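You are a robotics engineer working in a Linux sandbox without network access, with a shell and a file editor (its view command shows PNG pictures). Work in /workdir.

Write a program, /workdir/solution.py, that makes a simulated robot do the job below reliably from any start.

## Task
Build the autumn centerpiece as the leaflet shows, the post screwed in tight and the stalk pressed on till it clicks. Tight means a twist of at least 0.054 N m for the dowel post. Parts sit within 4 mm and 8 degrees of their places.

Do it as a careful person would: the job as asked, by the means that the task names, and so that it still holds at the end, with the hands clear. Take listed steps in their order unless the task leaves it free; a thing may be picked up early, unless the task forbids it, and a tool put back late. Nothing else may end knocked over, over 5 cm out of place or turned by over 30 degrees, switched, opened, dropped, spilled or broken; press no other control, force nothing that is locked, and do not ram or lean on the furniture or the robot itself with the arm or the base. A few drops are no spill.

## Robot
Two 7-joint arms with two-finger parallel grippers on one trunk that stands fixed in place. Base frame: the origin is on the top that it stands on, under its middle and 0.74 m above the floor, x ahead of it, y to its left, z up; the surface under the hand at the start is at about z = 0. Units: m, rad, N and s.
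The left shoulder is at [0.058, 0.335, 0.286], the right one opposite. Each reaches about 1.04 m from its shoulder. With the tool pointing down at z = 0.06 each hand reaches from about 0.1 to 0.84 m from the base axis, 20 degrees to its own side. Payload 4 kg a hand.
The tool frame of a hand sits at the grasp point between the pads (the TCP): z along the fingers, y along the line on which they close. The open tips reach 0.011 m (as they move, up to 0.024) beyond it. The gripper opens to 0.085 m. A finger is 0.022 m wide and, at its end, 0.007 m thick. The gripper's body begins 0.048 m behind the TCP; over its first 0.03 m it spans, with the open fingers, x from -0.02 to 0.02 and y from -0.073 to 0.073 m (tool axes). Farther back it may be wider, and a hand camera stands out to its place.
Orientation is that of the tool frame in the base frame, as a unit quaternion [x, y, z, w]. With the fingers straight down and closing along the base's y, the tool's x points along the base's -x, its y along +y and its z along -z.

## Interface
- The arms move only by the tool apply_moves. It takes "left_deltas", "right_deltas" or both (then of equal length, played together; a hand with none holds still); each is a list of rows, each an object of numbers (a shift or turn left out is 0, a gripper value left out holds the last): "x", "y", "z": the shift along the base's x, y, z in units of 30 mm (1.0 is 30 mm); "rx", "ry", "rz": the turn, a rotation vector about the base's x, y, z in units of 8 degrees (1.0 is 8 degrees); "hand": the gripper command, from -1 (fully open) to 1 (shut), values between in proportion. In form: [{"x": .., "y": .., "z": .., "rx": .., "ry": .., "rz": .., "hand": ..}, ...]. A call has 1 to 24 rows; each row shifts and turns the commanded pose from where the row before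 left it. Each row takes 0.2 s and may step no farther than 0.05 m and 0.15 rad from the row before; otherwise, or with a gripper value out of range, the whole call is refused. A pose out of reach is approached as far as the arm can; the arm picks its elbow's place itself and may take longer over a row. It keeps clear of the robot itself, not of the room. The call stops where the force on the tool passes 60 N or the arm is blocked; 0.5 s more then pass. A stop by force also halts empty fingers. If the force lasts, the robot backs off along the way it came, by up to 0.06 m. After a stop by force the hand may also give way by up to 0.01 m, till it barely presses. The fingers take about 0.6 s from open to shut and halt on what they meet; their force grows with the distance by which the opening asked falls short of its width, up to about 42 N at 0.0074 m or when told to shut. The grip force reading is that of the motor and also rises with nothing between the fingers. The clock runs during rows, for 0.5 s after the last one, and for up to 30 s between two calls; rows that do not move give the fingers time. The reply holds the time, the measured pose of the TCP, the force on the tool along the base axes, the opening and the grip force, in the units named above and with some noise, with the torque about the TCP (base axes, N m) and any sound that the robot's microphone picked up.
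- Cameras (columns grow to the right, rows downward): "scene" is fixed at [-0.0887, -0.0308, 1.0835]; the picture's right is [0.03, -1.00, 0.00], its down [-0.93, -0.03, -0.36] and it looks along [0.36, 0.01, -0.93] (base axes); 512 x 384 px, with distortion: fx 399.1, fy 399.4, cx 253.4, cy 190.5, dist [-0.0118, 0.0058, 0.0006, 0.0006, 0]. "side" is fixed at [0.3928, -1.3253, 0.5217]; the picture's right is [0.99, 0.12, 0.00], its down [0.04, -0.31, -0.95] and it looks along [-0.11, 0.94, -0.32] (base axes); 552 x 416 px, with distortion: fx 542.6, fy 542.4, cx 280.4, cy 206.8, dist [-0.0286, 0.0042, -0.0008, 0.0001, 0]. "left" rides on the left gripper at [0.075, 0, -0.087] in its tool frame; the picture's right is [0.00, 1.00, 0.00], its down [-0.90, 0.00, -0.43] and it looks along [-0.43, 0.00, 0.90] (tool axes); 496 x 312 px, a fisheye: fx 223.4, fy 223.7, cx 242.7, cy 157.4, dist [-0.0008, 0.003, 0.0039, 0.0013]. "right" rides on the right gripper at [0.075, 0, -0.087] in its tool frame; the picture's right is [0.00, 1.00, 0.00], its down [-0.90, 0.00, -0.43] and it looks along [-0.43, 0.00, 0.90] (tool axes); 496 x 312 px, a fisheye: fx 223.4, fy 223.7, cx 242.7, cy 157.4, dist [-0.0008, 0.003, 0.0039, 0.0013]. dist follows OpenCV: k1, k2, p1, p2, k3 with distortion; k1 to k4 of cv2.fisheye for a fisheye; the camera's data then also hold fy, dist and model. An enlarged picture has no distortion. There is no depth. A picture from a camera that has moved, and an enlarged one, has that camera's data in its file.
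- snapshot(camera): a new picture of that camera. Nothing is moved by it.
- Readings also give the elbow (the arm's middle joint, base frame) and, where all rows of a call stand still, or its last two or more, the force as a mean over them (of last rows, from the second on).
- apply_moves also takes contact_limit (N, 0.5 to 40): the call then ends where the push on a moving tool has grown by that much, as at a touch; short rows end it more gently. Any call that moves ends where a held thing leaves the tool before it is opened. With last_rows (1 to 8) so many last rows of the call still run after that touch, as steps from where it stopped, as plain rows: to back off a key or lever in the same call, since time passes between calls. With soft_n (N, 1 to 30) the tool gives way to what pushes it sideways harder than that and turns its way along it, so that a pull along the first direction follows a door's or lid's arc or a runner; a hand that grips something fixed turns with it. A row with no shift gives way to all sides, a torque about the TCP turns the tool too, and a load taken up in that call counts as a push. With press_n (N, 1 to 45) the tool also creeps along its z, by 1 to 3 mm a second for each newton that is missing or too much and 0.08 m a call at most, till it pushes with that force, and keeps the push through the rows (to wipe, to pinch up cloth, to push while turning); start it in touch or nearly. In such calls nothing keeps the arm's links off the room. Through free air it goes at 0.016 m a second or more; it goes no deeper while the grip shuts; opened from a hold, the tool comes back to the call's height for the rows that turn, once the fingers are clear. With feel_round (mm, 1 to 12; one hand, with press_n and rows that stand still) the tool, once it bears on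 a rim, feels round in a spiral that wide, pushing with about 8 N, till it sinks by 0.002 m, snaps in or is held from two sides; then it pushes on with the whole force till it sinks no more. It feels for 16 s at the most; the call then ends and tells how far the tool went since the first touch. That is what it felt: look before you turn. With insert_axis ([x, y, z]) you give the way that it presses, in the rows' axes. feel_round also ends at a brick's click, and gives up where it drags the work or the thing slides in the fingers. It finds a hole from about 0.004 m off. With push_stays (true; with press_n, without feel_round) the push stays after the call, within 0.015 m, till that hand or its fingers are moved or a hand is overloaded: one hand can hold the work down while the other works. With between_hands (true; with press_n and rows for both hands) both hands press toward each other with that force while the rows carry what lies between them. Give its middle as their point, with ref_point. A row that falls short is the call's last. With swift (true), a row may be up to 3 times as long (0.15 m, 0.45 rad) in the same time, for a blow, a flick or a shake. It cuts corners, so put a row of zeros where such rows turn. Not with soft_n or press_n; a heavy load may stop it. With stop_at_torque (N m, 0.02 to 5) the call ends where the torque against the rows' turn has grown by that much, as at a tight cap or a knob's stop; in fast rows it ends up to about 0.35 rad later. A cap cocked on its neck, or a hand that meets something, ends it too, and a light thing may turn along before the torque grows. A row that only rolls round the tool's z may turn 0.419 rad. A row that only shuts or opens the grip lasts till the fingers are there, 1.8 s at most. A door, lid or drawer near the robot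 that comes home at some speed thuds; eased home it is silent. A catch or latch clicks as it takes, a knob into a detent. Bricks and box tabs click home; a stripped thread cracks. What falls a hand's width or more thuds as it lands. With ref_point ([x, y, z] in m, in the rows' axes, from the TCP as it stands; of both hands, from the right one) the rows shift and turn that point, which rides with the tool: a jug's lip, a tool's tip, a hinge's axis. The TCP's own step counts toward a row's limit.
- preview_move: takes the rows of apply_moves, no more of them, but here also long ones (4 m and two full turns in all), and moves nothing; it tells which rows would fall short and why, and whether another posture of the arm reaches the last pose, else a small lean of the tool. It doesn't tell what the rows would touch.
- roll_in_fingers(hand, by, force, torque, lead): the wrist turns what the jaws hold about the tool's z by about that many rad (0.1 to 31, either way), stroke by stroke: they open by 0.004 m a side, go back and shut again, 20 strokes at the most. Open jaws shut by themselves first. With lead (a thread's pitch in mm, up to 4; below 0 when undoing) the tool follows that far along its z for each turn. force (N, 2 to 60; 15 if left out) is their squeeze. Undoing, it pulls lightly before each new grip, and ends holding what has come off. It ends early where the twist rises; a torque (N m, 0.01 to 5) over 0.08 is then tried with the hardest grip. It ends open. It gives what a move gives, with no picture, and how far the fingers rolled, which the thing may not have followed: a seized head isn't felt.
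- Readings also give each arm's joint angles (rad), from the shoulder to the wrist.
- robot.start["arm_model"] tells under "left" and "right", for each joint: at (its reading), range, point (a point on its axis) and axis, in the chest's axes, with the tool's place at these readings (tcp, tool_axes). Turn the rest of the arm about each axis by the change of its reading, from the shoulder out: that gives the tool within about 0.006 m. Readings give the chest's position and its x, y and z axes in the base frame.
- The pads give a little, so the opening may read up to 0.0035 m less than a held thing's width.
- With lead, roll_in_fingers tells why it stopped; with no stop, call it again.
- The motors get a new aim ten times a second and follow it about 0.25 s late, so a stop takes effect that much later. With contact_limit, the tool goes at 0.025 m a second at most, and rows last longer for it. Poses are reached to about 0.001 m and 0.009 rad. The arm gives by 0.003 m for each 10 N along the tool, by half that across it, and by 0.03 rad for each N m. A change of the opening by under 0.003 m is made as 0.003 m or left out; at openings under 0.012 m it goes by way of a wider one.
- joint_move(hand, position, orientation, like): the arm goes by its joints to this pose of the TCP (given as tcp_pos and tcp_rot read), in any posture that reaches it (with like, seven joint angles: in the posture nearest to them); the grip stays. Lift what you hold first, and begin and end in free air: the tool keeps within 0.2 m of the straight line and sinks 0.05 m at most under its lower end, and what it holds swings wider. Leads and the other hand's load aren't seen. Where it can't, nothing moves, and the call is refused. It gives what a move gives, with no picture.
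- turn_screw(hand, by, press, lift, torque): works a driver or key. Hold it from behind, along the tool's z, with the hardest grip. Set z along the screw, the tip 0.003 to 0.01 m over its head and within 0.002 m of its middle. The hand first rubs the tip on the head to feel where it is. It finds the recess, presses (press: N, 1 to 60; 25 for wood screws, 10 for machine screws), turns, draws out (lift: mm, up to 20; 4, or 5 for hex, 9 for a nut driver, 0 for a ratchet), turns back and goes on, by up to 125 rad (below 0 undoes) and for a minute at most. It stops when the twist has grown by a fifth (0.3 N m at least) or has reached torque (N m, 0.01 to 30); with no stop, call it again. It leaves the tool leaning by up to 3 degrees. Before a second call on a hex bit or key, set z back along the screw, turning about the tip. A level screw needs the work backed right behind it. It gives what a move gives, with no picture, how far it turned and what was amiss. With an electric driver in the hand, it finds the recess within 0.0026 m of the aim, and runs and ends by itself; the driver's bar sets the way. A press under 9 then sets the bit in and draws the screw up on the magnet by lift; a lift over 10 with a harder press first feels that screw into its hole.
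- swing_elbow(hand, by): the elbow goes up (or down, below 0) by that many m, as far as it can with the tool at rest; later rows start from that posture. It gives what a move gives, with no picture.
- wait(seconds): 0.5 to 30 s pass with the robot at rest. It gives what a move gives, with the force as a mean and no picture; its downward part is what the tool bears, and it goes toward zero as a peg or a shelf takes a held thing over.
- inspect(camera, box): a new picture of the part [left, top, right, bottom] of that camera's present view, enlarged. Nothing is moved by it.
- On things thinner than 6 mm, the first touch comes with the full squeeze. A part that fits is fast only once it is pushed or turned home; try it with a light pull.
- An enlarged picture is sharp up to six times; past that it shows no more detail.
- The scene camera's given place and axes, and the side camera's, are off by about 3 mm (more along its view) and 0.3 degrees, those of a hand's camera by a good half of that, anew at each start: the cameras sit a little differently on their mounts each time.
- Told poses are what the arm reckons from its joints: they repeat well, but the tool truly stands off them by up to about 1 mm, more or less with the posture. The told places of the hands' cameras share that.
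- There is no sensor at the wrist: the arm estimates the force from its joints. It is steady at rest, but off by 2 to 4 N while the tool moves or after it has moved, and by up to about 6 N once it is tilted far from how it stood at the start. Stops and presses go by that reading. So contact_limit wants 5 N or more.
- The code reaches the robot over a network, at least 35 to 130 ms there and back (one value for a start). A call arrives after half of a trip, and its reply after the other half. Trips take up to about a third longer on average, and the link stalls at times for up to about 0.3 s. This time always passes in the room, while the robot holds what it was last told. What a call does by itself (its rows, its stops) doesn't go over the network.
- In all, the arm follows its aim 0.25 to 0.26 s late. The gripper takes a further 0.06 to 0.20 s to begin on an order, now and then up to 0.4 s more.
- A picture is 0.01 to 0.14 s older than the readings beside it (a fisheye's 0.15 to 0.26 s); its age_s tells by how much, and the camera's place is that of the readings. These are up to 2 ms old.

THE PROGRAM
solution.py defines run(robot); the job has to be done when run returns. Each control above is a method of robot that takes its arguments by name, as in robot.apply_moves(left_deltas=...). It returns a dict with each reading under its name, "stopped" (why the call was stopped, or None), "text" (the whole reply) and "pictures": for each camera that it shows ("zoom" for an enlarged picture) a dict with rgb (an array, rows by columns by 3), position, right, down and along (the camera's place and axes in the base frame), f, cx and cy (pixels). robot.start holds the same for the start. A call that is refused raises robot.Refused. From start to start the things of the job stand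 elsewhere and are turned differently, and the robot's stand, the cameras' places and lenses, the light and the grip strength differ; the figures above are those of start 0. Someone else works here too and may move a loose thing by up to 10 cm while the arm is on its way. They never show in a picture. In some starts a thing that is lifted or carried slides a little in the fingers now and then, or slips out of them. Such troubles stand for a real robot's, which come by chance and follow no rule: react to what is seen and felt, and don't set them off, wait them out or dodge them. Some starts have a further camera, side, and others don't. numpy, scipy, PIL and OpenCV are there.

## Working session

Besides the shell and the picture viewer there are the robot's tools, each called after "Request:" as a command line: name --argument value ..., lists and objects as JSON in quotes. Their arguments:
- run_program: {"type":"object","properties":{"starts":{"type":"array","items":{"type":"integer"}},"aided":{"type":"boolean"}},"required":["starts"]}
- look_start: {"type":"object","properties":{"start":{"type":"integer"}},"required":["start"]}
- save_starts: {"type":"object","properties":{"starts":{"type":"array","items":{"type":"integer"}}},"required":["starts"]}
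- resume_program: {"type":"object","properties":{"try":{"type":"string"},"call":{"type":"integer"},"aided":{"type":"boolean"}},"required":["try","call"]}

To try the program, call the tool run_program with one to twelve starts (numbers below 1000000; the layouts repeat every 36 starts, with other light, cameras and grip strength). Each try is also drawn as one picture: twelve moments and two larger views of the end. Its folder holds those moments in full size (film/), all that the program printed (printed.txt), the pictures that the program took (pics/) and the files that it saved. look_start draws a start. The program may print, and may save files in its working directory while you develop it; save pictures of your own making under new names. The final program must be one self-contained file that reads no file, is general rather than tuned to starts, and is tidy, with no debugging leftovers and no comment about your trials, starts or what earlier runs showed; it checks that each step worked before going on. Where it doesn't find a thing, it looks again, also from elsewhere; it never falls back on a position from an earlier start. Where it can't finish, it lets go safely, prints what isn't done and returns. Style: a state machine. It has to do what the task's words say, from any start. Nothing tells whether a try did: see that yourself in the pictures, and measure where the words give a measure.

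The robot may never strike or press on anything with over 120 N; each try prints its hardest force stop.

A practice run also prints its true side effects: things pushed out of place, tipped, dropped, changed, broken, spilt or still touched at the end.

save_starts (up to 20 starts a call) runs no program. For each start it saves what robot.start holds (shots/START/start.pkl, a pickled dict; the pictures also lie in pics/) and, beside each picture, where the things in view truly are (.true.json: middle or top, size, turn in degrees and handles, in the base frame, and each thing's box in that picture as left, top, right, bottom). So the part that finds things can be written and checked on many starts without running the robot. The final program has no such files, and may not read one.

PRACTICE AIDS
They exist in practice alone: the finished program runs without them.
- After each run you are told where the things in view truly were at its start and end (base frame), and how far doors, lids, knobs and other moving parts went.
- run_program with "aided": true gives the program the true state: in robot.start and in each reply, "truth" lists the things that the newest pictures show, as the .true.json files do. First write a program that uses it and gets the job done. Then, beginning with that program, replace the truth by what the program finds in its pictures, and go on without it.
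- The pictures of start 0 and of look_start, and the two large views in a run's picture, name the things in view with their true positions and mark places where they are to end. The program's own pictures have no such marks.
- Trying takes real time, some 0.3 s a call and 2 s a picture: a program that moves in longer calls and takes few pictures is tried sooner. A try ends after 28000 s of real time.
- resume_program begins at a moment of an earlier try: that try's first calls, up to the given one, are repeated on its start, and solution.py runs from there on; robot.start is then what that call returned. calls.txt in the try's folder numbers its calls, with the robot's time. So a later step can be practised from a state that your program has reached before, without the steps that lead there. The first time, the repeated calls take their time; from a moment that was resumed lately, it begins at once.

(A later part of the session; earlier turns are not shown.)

```bash
cd /workdir && cat src/a_geo.py src/b_kit.py && cut -c1-200 src/c0_colours.py
```

```text
"""Builds the autumn centerpiece of the leaflet with a two-armed robot.

Lengths are metres in the base frame; tables of dimensions are written in millimetres.
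"""
from dataclasses import dataclass, field, replace
from functools import cached_property, lru_cache

import cv2
import numpy as np
from scipy import ndimage
from scipy.optimize import linear_sum_assignment
from scipy.spatial.transform import Rotation

MM = 0.001
DEG = np.pi / 180
UP = np.array([0.0, 0.0, 1.0])


# ---------------------------------------------------------------- geometry

def unit(v):
    v = np.asarray(v, float)
    return v / np.maximum(np.linalg.norm(v, axis=-1, keepdims=True), 1e-12)


def wrap(angle):
    return (angle + np.pi) % (2 * np.pi) - np.pi


def spin(rotation_vector):
    return Rotation.from_rotvec(rotation_vector).as_matrix()


def rotvec(matrix):
    return Rotation.from_matrix(matrix).as_rotvec()


def heading(angle):
    return np.stack([np.cos(angle), np.sin(angle), np.zeros_like(angle)], -1)


def leaning(axis):
    """The smallest turn that takes the vertical to this axis."""
    side = np.cross(UP, axis)
    if np.linalg.norm(side) < 1e-9:
        side = np.array([1.0, 0.0, 0.0])
    return spin(unit(side) * np.arccos(np.clip(axis[2], -1, 1)))


def tool_axes(yaw, tilt=0.0):
    """Fingers down. A tilt above 0 swings them toward the azimuth yaw, which lowers the camera."""
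    return spin(np.multiply.outer(yaw, UP)) @ spin([0, -tilt, 0]) @ np.diag([-1.0, 1.0, -1.0])


def yaw_of(axes):
    return np.arctan2(-axes[..., 0, 1], axes[..., 1, 1])


class Pose:
    """A place and three axes (as columns)."""

    def __init__(self, p, axes=np.eye(3)):
        self.p, self.axes = np.array(p, float), np.array(axes, float)

    @property
    def axis(self):
        return self.axes[:, 2]

    def out(self, local):
        return self.p + np.asarray(local) @ self.axes.T

    def into(self, point):
        return (np.asarray(point) - self.p) @ self.axes

    def __matmul__(self, other):
        return Pose(self.out(other.p), self.axes @ other.axes)

    def inverse(self):
        return Pose(-self.p @ self.axes, self.axes.T)

    def shifted(self, by):
        return Pose(self.p + by, self.axes)

    def raised(self, by):
        return self.shifted(by * UP)

    def toward(self, other, share):
        turn = spin(share * rotvec(other.axes @ self.axes.T))
        return Pose(self.p + share * (other.p - self.p), turn @ self.axes)


class Trouble(Exception):
    """A step did not work."""


# ---------------------------------------------------------------- the kit

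@dataclass(eq=False)
class Kind:
    """A sort of thing. Its frame has the origin at its foot and z along its axis."""
    name: str
    colours: tuple               # none where it looks like the table
    profile: np.ndarray          # (height, radius, raggedness) from foot to top
    rims: np.ndarray             # of its holes: (x, y, z, radius)
    outline: np.ndarray = None   # (x, y) round a flat thing, counterclockwise
    width: float = 0.0           # between the pads
    grip_at: float = 0.0         # height of the grip
    grip_depth: float = 0.0      # of that point behind the fingertips
    tilts: tuple = ()            # of the hand against the axis, best first
    enters: float = 0.0          # how deep it sits in its hole
    rests: tuple = ()            # the leans of its axis at which it may come to rest
    peg: float = 0.0             # the length of a peg of another colour at its foot

    @property
    def flat(self):
        return self.outline is not None

    @property
    def height(self):
        return self.profile[-1, 0]

    @property
    def radius(self):
        return self.profile[:, 1].max()

    @property
    def size(self):
        """The radius of a ball round it."""
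        return np.hypot(self.profile[:, 0] - self.height / 2, self.profile[:, 1]).max()

    @cached_property
    def bulk(self):
        """The middle of its volume."""
        heights = np.linspace(0, self.height, 50)
        return np.average(heights, weights=self.radius_at(heights) ** 2) * UP

    @cached_property
    def body(self):
        """Points spread through its volume."""
        random = np.random.default_rng(0)
        if self.flat:
            return np.c_[self.outline * random.uniform(0.4, 0.85, (len(self.outline), 1)),
                         np.full(len(self.outline), self.height)]
        points = random.uniform([-self.radius, -self.radius, 0], [self.radius, self.radius, self.height], (600, 3))
        return points[np.hypot(points[:, 0], points[:, 1]) < 0.85 * self.radius_at(points[:, 2])]

    @cached_property
    def skin(self):
        """The points of its surface that it may rest on."""
        if self.flat:
            return np.vstack([np.c_[self.outline, np.zeros(len(self.outline))], [0, 0, 0]])
        return np.vstack([z * UP + r * heading(np.arange(16) * np.pi / 8) for z, r, _ in self.profile])

    def radius_at(self, heights):
        return np.interp(heights, self.profile[:, 0], self.profile[:, 1], left=0, right=0)

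    def depth_under(self, lean):
        """How far it reaches below the middle of its volume when its axis leans so."""
        z, r, _ = self.profile.T
        return ((self.bulk[2] - z) * np.cos(lean) + r * np.sin(lean)).max()


def make_kind(name, colours, profile, rims=(), outline=None, grip=(0, 0, 0), tilts=(), enters=0, rests=(0, 90), peg=0):
    profile = np.array([(*row, 0.2)[:3] for row in profile]) * MM
    return Kind(name, tuple(colours.split()), profile, np.reshape(rims, (-1, 4)) * MM,
                None if outline is None else np.array(outline) * MM, *np.array(grip) * MM,
                tuple(np.multiply(tilts, DEG)), enters * MM, tuple(np.multiply(rests, DEG)), peg * MM)


def pumpkin(name, colours, radius, height, tilts):
    shape = [(0, 0.42), (0.02, 0.58), (0.08, 0.74), (0.18, 0.88), (0.33, 0.97), (0.5, 1.0)]
    shape += [(1 - z, r) for z, r in shape[-2::-1]]
    return make_kind(name, colours, [(z * height, r * radius * 0.98, 0.022 * radius) for z, r in shape],
                     [(0, 0, z, r) for z, r in ((0, 6.5), (1, 5.5), (height - 1, 5.5), (height, 6.5))],
                     grip=(2 * radius, height / 2, 8), tilts=tilts, rests=(0, 28, 75))


def leaf(name, colour, length, width):
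    share = np.linspace(0, 1, 57)[:-1]
    lobes = np.sin(np.pi * share) ** 0.78 * (0.845 + 0.155 * abs(np.sin(7 * np.pi * share)))
    edge = np.c_[(length + 1.6) * (0.5 - share), (width + 1.6) / 2 * lobes]
    return make_kind(name, colour, [(0, length / 2), (5, length / 2)], [(0, 0, 0, 5.35), (0, 0, 5, 5.35)],
                     np.vstack([edge, -edge]), (width, 2.5, 4), (-24, -22, 34, 38, 44), rests=(0,))


def dahlia(colour):
    profile = [(0, 2.4), (0.6, 3), (38, 3), (42, 5, 1), (44.5, 14.5, 2), (47, 18, 2), (53.5, 15.8, 1.5),
               (57.7, 10.8, 1.2), (60.3, 4.5, 1.2), (62, 0.5, 1.2)]
    return make_kind(f'{colour} dahlia', colour, profile, grip=(41, 50, 8), tilts=ANY_TILT, enters=16,
                     rests=(0, 70, 180), peg=38)


def board(name, colour, length, width, height, corner, rims=()):
    angles = np.linspace(0, np.pi / 2, 6)
    quarter = np.c_[length / 2 - corner + corner * np.cos(angles), width / 2 - corner + corner * np.sin(angles)]
    half = np.vstack([quarter, quarter[::-1] * [-1, 1]])
    return make_kind(name, colour, [(0, length / 2, 0.5), (height, length / 2, 0.5)], rims, np.vstack([half, -half]),
                     (width, 0, 0))


ANY_TILT = (20, 30, 10, 40, 0, 46, -15, -30, -40, -46, 55, -55, -65, 65, -75, -90)
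POST = make_kind('post', '', [(0, 2.4), (0.6, 3), (10, 3), (10.01, 5), (137, 5, 0.35), (138, 4.2)],
                 grip=(10, 124, 14), tilts=(0,), enters=10, peg=10)
LARGE_LEAF, SMALL_LEAF = leaf('large leaf', 'green', 92, 48), leaf('small leaf', 'coral', 78, 40)
ORANGE = pumpkin('orange pumpkin', 'orange', 29, 42, (-24, 32, 38, -20, 44))
LILAC = pumpkin('lilac pumpkin', 'lilac', 24, 35, (20, 30, 10, 40, 0, -10, -20, -30, 46, -40))
CREAM = pumpkin('cream pumpkin', 'cream paper', 19, 28, ANY_TILT)
STALK = make_kind('stalk', 'olive', [(0, 10.3), (21, 7), (30.5, 7.5)], [(0, 0, 0, 6)],
                  grip=(15, 20, 8), tilts=(-75, -60, -90, -45, -30, 30, 45, 60, 75, 90, 10, -105), enters=11,
                  rests=(0, 97, 180))
CONE = make_kind('cone', 'scales', [(0, 3.4), (0.6, 4), (17, 4), (17.01, 6, 1), (20, 11, 1), (24, 17, 1),
                                    (31, 20.3, 1), (41, 20.3, 1), (48, 18, 1), (55, 14.7, 1), (64, 8.3, 1),
                                    (68, 3.5, 1), (69, 1, 1)],
                 grip=(42.5, 32, 8), tilts=(30, 20, 40, 46, 55, 65, 10, 0) + ANY_TILT[6:], enters=17,
                 rests=(0, 104, 65), peg=17)
HOLDER = make_kind('holder', 'brass glare', [(0, 11.4), (0.6, 12), (10, 12), (10.01, 17), (14, 17), (14.01, 14.5),
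                                             (28, 14.5), (32, 17)], [(0, 0, 32, 12.3), (0, 0, 31, 11.3)],
                   grip=(34, 24, 8), tilts=ANY_TILT, enters=10, rests=(0, 90, 180))
RED, YELLOW, PINK = dahlia('red'), dahlia('yellow'), dahlia('pink')
CANDLE = make_kind('candle', 'orange', [(0, 9.8), (0.7, 10.5), (98, 10.5), (108, 4), (108.01, 0.6), (116, 0.6)],
                   grip=(21, 78, 10), tilts=ANY_TILT, enters=18)

# The plank's y points to its back. Each hole: x, y, radius at the mouth.
HOLES = {'post': (0, 15, 4.25), 'cone left': (-72, 32, 5.3), 'cone right': (72, 32, 5.3),
         'holder left': (-127.5, 0, 13.3), 'holder right': (127.5, 0, 13.3),
         'dahlia left': (-60, -40, 4.3), 'dahlia middle': (0, -46.5, 4.3), 'dahlia right': (60, -40, 4.3)}
PLANK = board('plank', 'walnut', 320, 130, 31, 22,
              [(0, 15, 31, 7.5)] + [(x, y, 31 - d, r - d) for x, y, r in HOLES.values() for d in (0, 1)])
TRAY = board('tray', 'pale', 280, 220, 9, 12)
LEAFLET = board('leaflet', 'paper cream', 420, 297, 0.5, 1)
POST_BLOCK, CANDLE_BLOCK, PEG_BLOCK, RISER = (board('block', 'pale', side, side, height, 1)
                                              for side, height in ((28, 22), (36, 19), (26, 17), (26, 9)))


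@dataclass(eq=False)
class Part:
    kind: Kind
    pose: Pose

    @property
    def middle(self):
        return self.pose.out([0, 0, self.kind.height / 2])

    def covers(self, eye, points):
        """Whether it stands between the eye and these points."""
        kind, ends = self.kind, self.pose.into(points)
        sight = unit(self.pose.into(eye) - ends)
        if kind.flat:
            crossing = ends + sight * (kind.height - ends[:, 2:]) / np.maximum(sight[:, 2:], 1e-3)
            xs, ys = kind.outline[:len(kind.outline) // 2 + 1][::-1].T
            within = abs(crossing[:, 1]) < np.interp(crossing[:, 0], xs, ys, left=0, right=0)
            return within & (ends[:, 2] < kind.height - 0.0005)
        nearest = ((kind.height / 2 * UP - ends) * sight).sum(1, keepdims=True)
        steps = np.maximum(nearest + np.linspace(-kind.size, kind.size, 40), 0.001)
        line = ends[:, None] + steps[..., None] * sight[:, None]
        radii = kind.radius_at(line[..., 2])
        return ((radii > 0) & (np.hypot(line[..., 0], line[..., 1]) < 1.06 * radii)).any(1)


# ---------------------------------------------------------------- colours

# Swatches: the colour, its log weight, and the middle and spread of warmth, tint, lightness and roughness.
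SWATCHES = [
    ('other',   5.3, ( 0.50,  0.03, 5.32, -4.22), (0.13, 0.039, 0.14, 0.31)),
    ('other',   6.4, (-0.08, -0.01, 4.12, -3.58), (0.14, 0.072, 0.33, 0.57)),
    ('other',   9.0, ( 0.64,  0.03, 5.21, -3.31), (0.06, 0.027, 0.17, 0.61)),
    ('other',   8.2, (-0.19, -0.04, 4.71, -3.43), (0.05, 0.014, 0.20, 0.55)),
    ('other',   9.6, (-0.19, -0.03, 4.63, -4.06), (0.07, 0.018, 0.17, 0.22)),
    ('other',   8.3, ( 0.65,  0.06, 4.88, -3.75), (0.09, 0.027, 0.24, 0.45)),
    ('other',  11.6, ( 0.66,  0.04, 5.14, -4.30), (0.07, 0.021, 0.18, 0.27)),
    ('other',   4.0, ( 0.64,  0.08, 4.77, -3.12), (0.20, 0.072, 0.43, 0.60)),
    ('other',  11.0, (-0.20, -0.04, 4.85, -4.27), (0.05, 0.014, 0.15, 0.16)),
    ('paper',   5.4, ( 0.18,  0.02, 4.90, -3.29), (0.07, 0.028, 0.31, 0.70)),
    ('paper',   8.7, ( 0.16,  0.01, 5.40, -4.30), (0.04, 0.011, 0.15, 0.18)),
    ('pale',    8.9, ( 0.43, -0.04, 5.37, -4.24), (0.06, 0.026, 0.13, 0.24)),
    ('pale',    4.1, ( 0.64, -0.04, 4.92, -2.68), (0.16, 0.044, 0.52, 0.60)),
    ('pale',    8.9, ( 0.57, -0.01, 5.02, -3.85), (0.07, 0.024, 0.23, 0.75)),
    ('walnut',  6.1, ( 0.35,  0.12, 4.74, -4.03), (0.09, 0.018, 0.22, 0.29)),
    ('walnut',  5.4, ( 0.42,  0.12, 4.33, -3.28), (0.19, 0.027, 0.37, 0.73)),
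    ('green',   3.1, ( 0.59, -0.46, 3.64, -2.25), (0.15, 0.175, 0.39, 0.55)),
    ('green',   6.3, ( 0.34, -0.41, 4.78, -3.28), (0.10, 0.120, 0.19, 0.76)),
    ('coral',   4.8, ( 0.80,  0.54, 4.82, -3.20), (0.18, 0.091, 0.39, 0.75)),
    ('orange',  7.1, ( 1.56, -0.08, 4.90, -3.36), (0.15, 0.065, 0.19, 0.74)),
    ('orange',  7.3, ( 0.89,  0.07, 5.35, -3.37), (0.13, 0.049, 0.14, 0.77)),
    ('orange',  2.2, ( 0.97,  0.39, 4.58, -2.75), (0.29, 0.171, 0.35, 0.67)),
    ('lilac',   6.7, (-0.06,  0.41, 4.90, -2.90), (0.08, 0.061, 0.30, 0.68)),
    ('lilac',   4.8, ( 0.18,  0.38, 4.13, -2.67), (0.13, 0.111, 0.25, 0.59)),
    ('cream',   5.7, ( 0.42, -0.03, 4.82, -2.84), (0.14, 0.032, 0.33, 0.55)),
    ('cream',   6.2, ( 0.26, -0.02, 5.41, -2.87), (0.05, 0.015, 0.21, 0.70)),
    ('olive',   6.3, ( 0.54, -0.10, 3.87, -2.51), (0.12, 0.040, 0.28, 0.67)),
    ('olive',   0.7, ( 0.60, -0.01, 3.44, -1.92), (0.13, 0.113, 0.60, 0.51)),
    ('olive',   9.2, ( 0.41, -0.07, 4.51, -3.04), (0.10, 0.026, 0.18, 0.56)),
    ('scales',  6.4, ( 0.41,  0.08, 4.07, -1.68), (0.08, 0.022, 0.32, 0.46)),
    ('scales',  2.9, ( 0.47,  0.11, 3.68, -1.02), (0.16, 0.076, 0.35, 0.49)),
    ('brass',   1.8, ( 1.83, -0.53, 4.65, -2.87), (0.11, 0.081, 0.07, 0.36)),
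    ('brass',   4.1, ( 1.37, -0.25, 4.59, -2.52), (0.14, 0.064, 0.24, 0.64)),
    ('brass',   1.2, ( 0.62, -0.17, 5.26, -2.57), (0.25, 0.126, 0.49, 0.62)),
    ('brass',   0.0, ( 1.21,  0.29, 3.64, -1.96), (0.28, 0.144, 0.39, 0.65)),
    ('red',     4.8, ( 0.69,  0.73, 4.07, -2.30), (0.07, 0.062, 0.28, 0.52)),
    ('red',     1.6, ( 0.60,  0.44, 4.20, -1.75), (0.22, 0.225, 0.43, 0.47)),
    ('yellow',  1.1, ( 0.80, -0.04, 3.81, -1.65), (0.17, 0.163, 0.71, 0.43)),
    ('yellow',  3.9, ( 1.17, -0.35, 4.35, -2.01), (0.12, 0.071, 0.27, 0.62)),
    ('pink',    4.2, ( 0.40,  0.84, 4.24, -1.96), (0.12, 0.236, 0.36, 0.59)),
]


def colour_shares(looks):
    """For each colour, a map of the chance that a pixel has it."""
    names, weights, middles, spreads = (np.array(column) for column in zip(*SWATCHES))
    terms = np.hstack([middles, np.full_like(middles, -0.5)]) / np.tile(spreads, 2) ** 2
    fits = terms.astype(np.float32) @ np.dstack([looks, looks ** 2]).reshape(-1, 8).T
    fits += (weights - 0.5 * ((middles / spreads) ** 2).sum(1))[:, None].astype(np.float32)
    fits = np.exp(np.maximum(fits - fits.max(0), -30))
    fits /= fits.sum(0)
    return {name: fits[names == name].sum(0).reshape(looks.shape[:2]) for name in set(names)}
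```

```bash
cd /workdir && cat src/e_arm.py src/f_plan.py
```

```text
# ---------------------------------------------------------------- the arms

OPEN = 0.085
TOUCH, PUSH = 8, 13      # N: what ends a move that should be free, and one that seats a part
UPPER_ARM, FOREARM, WRIST = 0.4208, 0.3144, 0.3095


def camera_pose(data):
    axes = np.array([data['right'], data['down'], data['along']]).T
    return Pose(data['position'], Rotation.from_matrix(axes).as_matrix())


def rows_between(start, poses):
    rows = []
    for pose in poses:
        step = np.r_[(pose.p - start.p) / 0.03, rotvec(pose.axes @ start.axes.T) / (8 * DEG)]
        rows.append(dict(zip(('x', 'y', 'z', 'rx', 'ry', 'rz'), map(float, step))))
        start = pose
    return rows


def straight(start, end, step=0.045):
    count = max(np.linalg.norm(end.p - start.p) / step,
                np.linalg.norm(rotvec(end.axes @ start.axes.T)) / 0.14, 1)
    count = int(np.ceil(count))
    return [start.toward(end, (i + 1) / count) for i in range(count)]


class Posture:
    """An arm with its elbow up, at one pose or many.

    Its values: the wrist's azimuth, elevation and distance from the shoulder, and the wrist's roll, bend and twist.
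    """

    def __init__(self, arm, values):
        self.arm, self.values = arm, values
        self.azimuth, self.elevation, self.distance, self.roll, self.bend, self.twist = values.T

    @classmethod
    def of(cls, arm, places, axes):
        x, y, z = (places - WRIST * axes[..., 2] - arm.shoulder).T
        wrist = [np.arctan2(y, x), np.arctan2(z, np.hypot(x, y)), np.sqrt(x * x + y * y + z * z)]
        hand = cls(arm, np.array(2 * wrist).T).forearm().swapaxes(-1, -2) @ axes
        turn = np.arctan2(hand[..., 2, 1], -hand[..., 2, 0])
        return cls(arm, np.array(wrist + [np.arctan2(hand[..., 1, 2], hand[..., 0, 2]),
                                          np.arccos(np.clip(hand[..., 2, 2], -1, 1)), wrap(np.pi + arm.sign * turn)]).T)

    def angle_of(self, link, other):
        """Between a link of the arm and the line from the shoulder to the wrist."""
        return np.arccos(np.clip((link ** 2 + self.distance ** 2 - other ** 2) / (2 * link * self.distance), -1, 1))

    def forearm(self):
        pitch = np.pi / 2 - self.elevation + self.angle_of(FOREARM, UPPER_ARM)
        return Rotation.from_euler('ZY', np.array([self.azimuth, pitch]).T).as_matrix()

    def point(self, distance, elevation):
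        direction = heading(self.azimuth).T * np.cos(elevation) + np.multiply.outer(UP, np.sin(elevation))
        return self.arm.shoulder + (distance * direction).T

    def elbow(self):
        return self.point(UPPER_ARM, self.elevation + self.angle_of(UPPER_ARM, FOREARM))

    def tool(self):
        hand = np.array([self.roll, self.bend, self.arm.sign * (self.twist - np.pi)]).T
        axes = self.forearm() @ Rotation.from_euler('ZYZ', hand).as_matrix()
        return self.point(self.distance, self.elevation) + WRIST * axes[..., 2], axes

    def joints(self):
        upper, lower = self.angle_of(UPPER_ARM, FOREARM), self.angle_of(FOREARM, UPPER_ARM)
        return np.array([-self.arm.sign * self.azimuth, np.pi / 2 - self.elevation - upper, 0.0, upper + lower,
                         self.arm.sign * self.roll, self.bend, self.twist])

    def margin(self, room):
        """How far it is from a joint's limit, the shelf, the camera's mast and the idle arm; 1 is at ease."""
        elbow, wrist, (place, axes) = self.elbow(), self.point(self.distance, self.elevation), self.tool()
        limb = np.concatenate([np.linspace(place - 0.045 * axes[..., 2], wrist, 5), [(2 * wrist + elbow) / 3]])
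        x, y, z = np.moveaxis(limb, -1, 0)
        gaps = [np.hypot(x - 0.014 + 0.25 * z, y) - 0.082]
        gaps += [np.hypot(x - pole[0], y - pole[1]) - 0.12
                 for pole in (self.arm.other.shoulder, room.parking(self.arm.other).p)]
        outermost = np.maximum(elbow[..., 1], wrist[..., 1])
        return np.min([(self.distance - 0.262) / 0.04, (0.715 - self.distance) / 0.04,
                       (self.distance * np.cos(self.elevation) - 0.1) / 0.05, (2.6 - abs(self.azimuth)) / 0.2,
                       (2.4 - abs(self.roll)) / 0.4, (1.98 - self.bend) / 0.15, (self.bend - 0.25) / 0.2,
                       (2.87 - abs(self.twist)) / 0.25, (room.shelf_y - 0.04 - outermost) / 0.04,
                       np.min(gaps, (0, 1)) / 0.04], axis=0)

    def strain(self, room):
        """A cost that grows toward those limits, and is infinite beyond them."""
        margin = self.margin(room)
        return np.where(margin > 0, np.exp(-2 * np.maximum(margin, 0)), np.inf)


class Arm:
    """One arm: its readings, the pose last asked of it, and what it holds."""

    def __init__(self, robot, side):
        self.robot, self.side = robot, side
        self.sign = 1 if side == 'left' else -1
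        self.shoulder = np.array([0.059, 0.335 * self.sign, 0.286])
        self.other = None
        self.load = None             # the held part, with its pose in the tool frame
        self.cast = 0.0              # of its camera's colours
        self.clicks = 0
        self.blocked = False         # whether it has failed to follow a route
        self.read(robot.start)
        self.aim = self.pose
        self.lens = robot.start['pictures'][side]
        self.mount = self.pose.inverse() @ camera_pose(self.lens)

    def read(self, reply):
        def reading(name):
            return np.array(reply[f'{self.side}_{name}'], float)
        self.pose = Pose(reading('tcp_pos'), Rotation.from_quat(reading('tcp_rot')).as_matrix())
        self.joints, self.elbow, self.force = reading('joint angles'), reading('elbow'), reading('wrist_force')
        self.width = float(reading('grip_width'))

    def call(self, control, **arguments):
        """Runs a control. After a stop, or a control that moves by itself, the aim is where the tool is."""
        reply = getattr(self.robot, control)(**arguments)
        self.read(reply)
        self.other.read(reply)
        self.clicks += any(line.startswith('heard') and ('snap' in line or 'click' in line)
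                           for line in reply['text'].splitlines())
        if reply['stopped'] or control != 'apply_moves':
            self.aim = self.pose
        return reply

    def play(self, poses, opening=None, **options):
        """Runs through the poses, one a row. Returns the last reply."""
        rows = rows_between(self.aim, poses)
        if opening is not None:
            rows[0]['hand'] = float(np.clip(1 - 2 * opening / OPEN, -1, 1))
        for first in range(0, len(rows), 24):
            self.aim = poses[min(first + 24, len(poses)) - 1]
            reply = self.call('apply_moves', **{f'{self.side}_deltas': rows[first:first + 24]}, **options)
            if reply['stopped']:
                break
        return reply

    def slide(self, target, step=0.045, **options):
        return self.play(straight(self.aim, target, step) + [target], **options)

    def set_fingers(self, opening):
        row = {'hand': float(np.clip(1 - 2 * opening / OPEN, -1, 1))}
        return self.call('apply_moves', **{f'{self.side}_deltas': [row]})

    def picture(self, box, focus):
        data = self.robot.inspect(camera=self.side, box=[int(edge) for edge in box])['pictures']['zoom']
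        tool = Pose(self.pose.p, camera_pose(data).axes @ self.mount.axes.T)
        return Picture(data, tool @ self.mount, tool, self.width, focus, self.load and self.held(), self.cast)

    def pixels(self, points):
        """Where points of the tool frame show in the fisheye picture."""
        seen = self.mount.into(points)
        angle = np.arctan2(np.linalg.norm(seen[..., :2], axis=-1, keepdims=True), seen[..., 2:])
        return [self.lens['cx'], self.lens['cy']] + self.lens['f'] * angle * unit(seen[..., :2])

    def would_see(self, pose, points):
        """Whether the camera sees the points past the fingers and their load, with the tool at a pose."""
        points, eye = pose.into(points), self.mount.p
        pixels = self.pixels(points)
        within = ((pixels > 15) & (pixels < np.array(self.lens['rgb'].shape[1::-1]) - 15)).all(-1)
        return within & ~behind_fingers(eye, points, self.width) & ~self.load.covers(eye, points)

    def look(self, point, reach):
        """An enlarged picture of what lies within reach of a point."""
        point_in_hand = self.pose.into(point)
        half = np.clip(self.lens['f'] * np.arctan(reach / np.linalg.norm(point_in_hand - self.mount.p)), 42, 150)
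        middle = np.clip(self.pixels(point_in_hand), half, np.array(self.lens['rgb'].shape[1::-1]) - half)
        return self.picture(np.r_[middle - half, middle + half], point)

    def look_wide(self):
        """Two enlarged pictures of the table beyond the fingers."""
        camera = self.pose @ self.mount
        sight = camera.axes @ [0, -0.3, 1]
        focus = camera.p + sight * (0.03 - camera.p[2]) / sight[2]
        x, y = self.lens['cx'], self.lens['cy']
        return [self.picture([left, y - 147, left + 170, y + 23], focus) for left in (x - 155, x - 15)]

    def calibrate(self):
        """Finds where the camera truly sits from where it sees the finger pads."""
        pictures = []
        for opening in (0.03, 0.06):
            self.set_fingers(opening)
            pictures.append(self.look(self.pose.out([0, 0, 0.003]), opening / 2 + 0.016))
        found = fit(lambda now, picture: pad_edges(picture.tool.shifted(now.p), picture.opening), (), Pose([0, 0, 0]),
                    self.pose.p, freedom((1.8, 1.3, 2.2), axes=self.pose.axes), pictures, effort=3)
        if found.support > 0.6:
            self.mount = self.mount.shifted(-found.pose.p @ self.pose.axes)
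        self.set_fingers(OPEN)

    def held(self):
        """The held part as it stands in the room."""
        return Part(self.load.kind, self.pose @ self.load.pose)

    def balls(self):
        hand = hand_balls(min(max(self.width, 0), OPEN))
        return hand if self.load is None else np.vstack([hand, part_balls(self.load)])

    def posture(self, places, axes):
        return Posture.of(self, places, axes)

    def route(self, start, end, room):
        """Straight up, across by the arm's joints and above everything, and straight down."""
        first, last = (self.posture(pose.p, pose.axes).values for pose in
                       (self.clear_of(room, start), self.clear_of(room, end)))
        if start is self.aim:
            first[5] = self.joints[6] + wrap(first[5] - self.joints[6])
        count = int(np.linalg.norm((last - first) / [0.07, 0.09, 0.035, 0.1, 0.1, 0.12])) + 2
        places, axes = Posture(self, np.linspace(first, last, count)).tool()
        needed = places[:, 2] + room.rise(self.balls(), places, axes, 0.022)
        needed = ndimage.maximum_filter1d(needed, 5, mode='nearest')
        hill = np.minimum(np.maximum.accumulate(needed), np.maximum.accumulate(needed[::-1])[::-1])
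        places[:, 2] = np.maximum(places[:, 2], hill)
        across = [Pose(*pair) for pair in zip(places, axes)]
        stops = [start, across[0], *across, across[-1], end, end]
        return [pose for pair in zip(stops, stops[1:]) for pose in straight(*pair)]

    def reaches(self, room, *ends):
        """Whether the arm can go from where it is to these poses, one after the other."""
        poses = [pose for pair in zip((self.aim, *ends), ends) for pose in self.route(*pair, room)]
        posture = self.posture(np.array([pose.p for pose in poses]), np.array([pose.axes for pose in poses]))
        margin = posture.margin(room)
        if margin.min() < min(-0.3, margin[0] - 0.1):
            return False
        picks = sorted(set(np.linspace(len(poses) - 1, 0, 24).round().astype(int)))
        rows = rows_between(self.aim, [poses[i] for i in picks])
        try:
            return 'fall short' not in self.robot.preview_move(**{f'{self.side}_deltas': rows})['text']
        except self.robot.Refused:
            return False

    def travel(self, end, room, opening=None):
        """Follows a route in short legs, and keeps the elbow up between them."""
        if np.linalg.norm(self.aim.p - self.pose.p) > 0.003:
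            self.aim = self.pose
        poses = self.route(self.aim, end, room)
        for leg in np.array_split(poses, (len(poses) + 13) // 14):
            if np.linalg.norm(self.elbow - self.posture(self.pose.p, self.pose.axes).elbow()) > 0.055:
                self.call('swing_elbow', hand=self.side, by=0.2)
            self.expect_at(leg[-1], self.play([*leg, leg[-1]], opening))

    def tangled(self):
        """Whether the arm has got far from the posture that its routes count on."""
        return self.blocked or abs(self.joints - self.posture(self.pose.p, self.pose.axes).joints()).max() > 1.3

    def unwind(self, pose):
        """Goes to a high pose by the joints, out of whatever posture the arm has got into."""
        self.blocked = False
        self.slide(self.pose.raised(max(pose.p[2] - self.pose.p[2], 0)))
        self.call('joint_move', hand=self.side, position=pose.p.tolist(),
                  orientation=Rotation.from_matrix(pose.axes).as_quat().tolist(),
                  like=self.posture(pose.p, pose.axes).joints().tolist())

    def go(self, end, step=0.02, **options):
        """A straight move that must get there."""
        self.expect_at(end, self.slide(end, step, **options))

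    def dock(self, target, gap, tip=(0, 0, 0)):
        """Comes to a gap above the target. Returns the aim that makes up for the arm's miss at a point of the tool."""
        self.go(target.raised(gap), contact_limit=TOUCH)
        return target.shifted(target.raised(gap).out(tip) - self.pose.out(tip))

    def clear_of(self, room, pose, margin=0.015):
        """The pose, raised as far as needed for the hand and its load to be above everything."""
        return pose.raised(max(room.rise(self.balls(), pose.p[None], pose.axes[None], margin)[0], 0))

    def expect_at(self, pose, reply):
        if reply['stopped']:
            raise Trouble(f"the {self.side} arm was stopped on its way: {reply['stopped']}")
        off = np.linalg.norm(self.pose.p - pose.p) + 0.1 * np.linalg.norm(rotvec(self.pose.axes @ pose.axes.T))
        if off > 0.008:
            self.aim, self.blocked = self.pose, True
            raise Trouble(f'the {self.side} arm fell short by {off:.3f} m')


# ---------------------------------------------------------------- choosing viewpoints and grips

STRIDE = 0.045          # to either side, between two looks at one thing
ALL_TILTS = np.array([0, 20, -20, 45, -45, 60, -60, 75, -75, 90, -90, 105, -105, 120, -120, 135, -135]) * DEG


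@dataclass(eq=False)
class Grip:
    price: float
    pose: Pose             # of the tool in the part's frame
    width: float           # between the pads
    span: float            # that the fingers have to pass


@dataclass
class Option:
    """A pose of the tool that is free and within reach."""
    cost: float
    pose: Pose
    opening: float = OPEN
    drop: float = 0.0      # how far over its seat the part is let go
    grip: Grip = None


@dataclass
class Plan:
    cost: float
    pick: Option
    place: Option


def nearby(prisms, point, reach=0.35):
    return prisms[[beside(point, obstacle) < reach for obstacle in prisms]]


def crowding(arm, room, balls, places, axes, prisms, gap=0.0005):
    """For each pose, a cost for narrow gaps and strained postures; infinite where the hand doesn't fit."""
    lifted = np.c_[places[:, :2], np.maximum(places[:, 2] + 0.04, np.minimum(places[:, 2] + 0.1, 0.26))]
    cost = arm.posture(places, axes).strain(room) + arm.posture(lifted, axes).strain(room)
    able = np.isfinite(cost)
    if able.any():
        gaps = clearances(*placed_balls(balls, places[able], axes[able]), prisms)
        cost[able] += np.where(gaps.min(1) < gap, np.inf, 3 * np.exp(-np.maximum(gaps, 0) / 0.004).sum(1))
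    return cost


def options_of(costs, places, axes, **details):
    return [Option(costs[i], Pose(places[i], axes[i]), **details) for i in np.flatnonzero(np.isfinite(costs))]


def distinct(options, count):
    """The cheapest options that differ in their direction."""
    kept = []
    for option in sorted(options, key=lambda option: option.cost):
        if len(kept) < count and all(option.pose.axes[:, 1] @ other.pose.axes[:, 1] < 0.9 for other in kept):
            kept.append(option)
    return kept


def viewpoints(arm, room, point, distance, leans, stride=0.0, subject=None):
    """Tool poses from which the camera sees a point, also from a stride to either side, best first."""
    yaws, options = np.arange(0, 360, 15) * DEG, []
    prisms, balls = nearby(room.obstacles(), point, 0.5), arm.balls()
    others = [part for part in room.loose + room.built
              if part is not subject and np.linalg.norm(part.middle - point) < 0.2]
    around = point + 0.018 * heading(np.arange(6) * 60 * DEG)
    for rank, lean in enumerate(leans):
        axes = tool_axes(yaws, lean - 15 * DEG)
        eyes = point - distance * (heading(yaws) * np.sin(lean) - UP * np.cos(lean))
        places = eyes - axes @ arm.mount.p
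        costs = 0.7 * rank + 0.1 * abs(arm.posture(places, axes).twist - arm.joints[6])
        for step in {-stride, stride}:
            costs += crowding(arm, room, balls, places + step * axes[..., 1], axes, prisms, gap=0.02)
            for i in np.flatnonzero(np.isfinite(costs)):
                eye = eyes[i] + step * axes[i, :, 1]
                costs[i] += 5 * room.hidden(eye, point) + 4 * sum(part.covers(eye, around).mean() for part in others)
        options += options_of(costs, places, axes)
    return [option.pose for option in distinct(options, 6)]


def peeks(arm, room, pose, point, side):
    """Tool poses to one side of the given one from which a loaded hand sees round a point, best first."""
    across = unit(pose.axes[:, 1] * [1, 1, 0])
    around = np.vstack([point + radius * heading(np.arange(8) * 45 * DEG) - depth * UP
                        for radius, depth in ((0.007, 0.0), (0.007, 0.012), (0.015, 0.0), (0.025, 0.0))])
    others = [part for part in room.built if np.linalg.norm((part.middle - point)[:2]) > 0.01]
    options = []
    for aside in (0.03, 0.045, 0.06):
        for ahead in (0.0, 0.025, -0.025, 0.05, -0.05, 0.075, -0.075):
            peek = arm.clear_of(room, pose.shifted(side * aside * across + ahead * np.cross(UP, across)))
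            seen = arm.would_see(peek, around)
            for part in others:
                seen &= ~part.covers(peek.out(arm.mount.p), around)
            cost = 4 * np.linalg.norm(peek.p - pose.p) - 6 * min(aside, STRIDE) - 2 * seen.mean()
            options.append(Option(cost + 0.3 * arm.posture(peek.p, peek.axes).strain(room), peek))
    return [option.pose for option in sorted(options, key=lambda option: option.cost) if np.isfinite(option.cost)]


def turns_of(kind):
    """The turns about its axis that leave a part looking the same."""
    return spin(np.multiply.outer([0, np.pi] if kind.flat else np.arange(0, 360, 7.5) * DEG, UP))


def grips_of(kind, awkward=False):
    """The grips on a kind, cheapest first. Awkward ones hold it at any tilt, off its middle or by its ends."""
    span = kind.width if kind.flat else 2 * kind.radius
    holds = [(0.3 * rank, tool_axes(0.0, tilt), kind.width, span) for rank, tilt in enumerate(kind.tilts)]
    if awkward:
        holds += [(5.0, tool_axes(0.0, tilt), kind.width, span) for tilt in ALL_TILTS if tilt not in kind.tilts]
    if awkward and not kind.flat and kind.height < 0.045:
        holds.append((5.0, spin([np.pi / 2, 0, 0]), kind.height, kind.height + 0.002))
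    grips = []
    for price, axes, width, span in holds:
        for depth in {kind.grip_depth, min(kind.grip_depth, 0.004), 0.0015, -0.002 if awkward else 0.0015}:
            for slide in (0.0, 0.006, -0.006, 0.011, -0.011) if awkward else (0.0,):
                place = kind.grip_at * UP + axes @ [slide, 0, depth - fingertip(width)]
                cost = price + 3 * (1 - depth / kind.grip_depth) + 4 * (depth < 0) + 400 * abs(slide)
                grips.append(Grip(cost, Pose(place, axes), width, span))
    return sorted(grips, key=lambda grip: grip.price)


def tool_poses(kind, pose, grip):
    """Places and axes of the tool for a grip on a part, all round it."""
    frames = pose.axes @ turns_of(kind)
    return pose.p + frames @ grip.pose.p, frames @ grip.pose.axes


def pick_options(arm, room, part, grips):
    """For each grip that can be had on a part, a few ways to take it."""
    prisms = nearby(room.obstacles(without=part), part.middle)
    for grip in grips:
        places, axes = tool_poses(part.kind, part.pose, grip)
        able = (abs(axes[:, 2, 1]) < 0.27) & (axes[:, 2, 2] < -0.5)
        places, axes, options = places[able], axes[able], []
        for spare, price in ((0.005, 1.5), (0.009, 0.5), (0.016, 0.0)):
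            if len(places):
                opening = min(grip.span + spare, OPEN)
                balls = np.vstack([hand_balls(opening), hand_balls(grip.width, tips_only=True)])
                costs = crowding(arm, room, balls, places, axes, prisms) + grip.price + price + 4 * abs(axes[:, 2, 1])
                options += options_of(costs, places, axes, opening=opening, grip=grip)
                places, axes = places[np.isfinite(costs)], axes[np.isfinite(costs)]
        if options:
            yield distinct(options, 4)


def place_options(arm, room, kind, grip, seat, without=None, gap=0.0005):
    """The ways to hold a part at a seat. Rings may be let go high up, and pegs once they are half in."""
    places, axes = tool_poses(kind, seat, grip)
    opening = min(grip.span + 0.008, OPEN)
    balls = np.vstack([hand_balls(grip.width), hand_balls(opening)])
    prisms = nearby(room.obstacles(without), seat.p)
    highest, price = (kind.enters / 2, 600) if kind.enters else (0.012, 150)
    options = []
    for drop in (0.0,) if kind in (POST, STALK) else np.arange(0, highest + 0.001, 0.004):
        costs = crowding(arm, room, balls, places + drop * UP, axes, prisms, gap) + price * drop
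        options += options_of(costs, places + drop * UP, axes, opening=opening, drop=drop)
    return options


def plans(arm, room, part, seat, ways_to_pick):
    """Ways to take a part to a seat in one grip, best first."""
    found = []
    for picks in ways_to_pick:
        for place in distinct(place_options(arm, room, part.kind, picks[0].grip, seat, part), 4):
            for pick in picks:
                twists = [arm.posture(option.pose.p, option.pose.axes).twist for option in (pick, place)]
                found.append(Plan(pick.cost + place.cost + 0.03 * abs(twists[0] - twists[1]), pick, place))
        if len(found) > 12 and min(plan.cost for plan in found) < picks[0].grip.price + 1:
            break
    return sorted(found, key=lambda plan: plan.cost)


def free_places(arm, room, without, count):
    """The roomiest places on the table or a tray within the arm's easy reach."""
    xs, ys = np.meshgrid(np.arange(0.14, 0.5, 0.02), np.arange(-0.5, 0.5, 0.02))
    points = np.c_[xs.ravel(), ys.ravel(), np.zeros(xs.size)]
    room_around = np.full(len(points), 0.1)
    for obstacle in room.obstacles(without)[1:]:
        side = beside(points, obstacle)
        room_around = np.minimum(room_around, 2 * abs(side) if obstacle[-1] <= TRAY.height else side)
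    between = (points[:, 1] < room.trays['left'].p[1] + 0.1) & (points[:, 1] > room.trays['right'].p[1] - 0.1)
    distance = np.linalg.norm((points - arm.shoulder)[:, :2], axis=1)
    worth = np.where(between, room_around - 0.15 * abs(distance - 0.38), -1)
    places = []
    for point in points[np.argsort(-worth)]:
        if len(places) < count and all(np.linalg.norm(point[:2] - other[:2]) > 0.08 for other in places):
            places.append(point + room.floor(point) * UP)
    return places


def stopovers(arm, room, part, anyhow=False):
    """Poses in which a part may be set down to be taken with a better grip; if need be, ones in which it tips over."""
    kind, places = part.kind, free_places(arm, room, part, 3)
    if kind.flat:
        risers = [riser for riser in room.risers()
                  if all(np.linalg.norm(other.middle - riser.p) > 0.06 for other in room.loose if other is not part)]
        return risers + [Pose(place + 0.012 * UP, spin(yaw * UP)) for place in places * anyhow for yaw in (0, np.pi / 2)]
    poses = [Pose(place) for place in places] if kind.profile[0, 1] > 0.007 else []
    for lean in [kind.rests[1]] * int(kind.rests[1] > 60 * DEG) + [40 * DEG, 135 * DEG] * anyhow:
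        for place in places:
            for yaw in np.arange(0, 360, 60) * DEG:
                axes = spin(yaw * UP) @ spin([0, lean, 0])
                poses.append(Pose(place + kind.depth_under(lean) * UP - axes @ kind.bulk, axes))
    return poses
```

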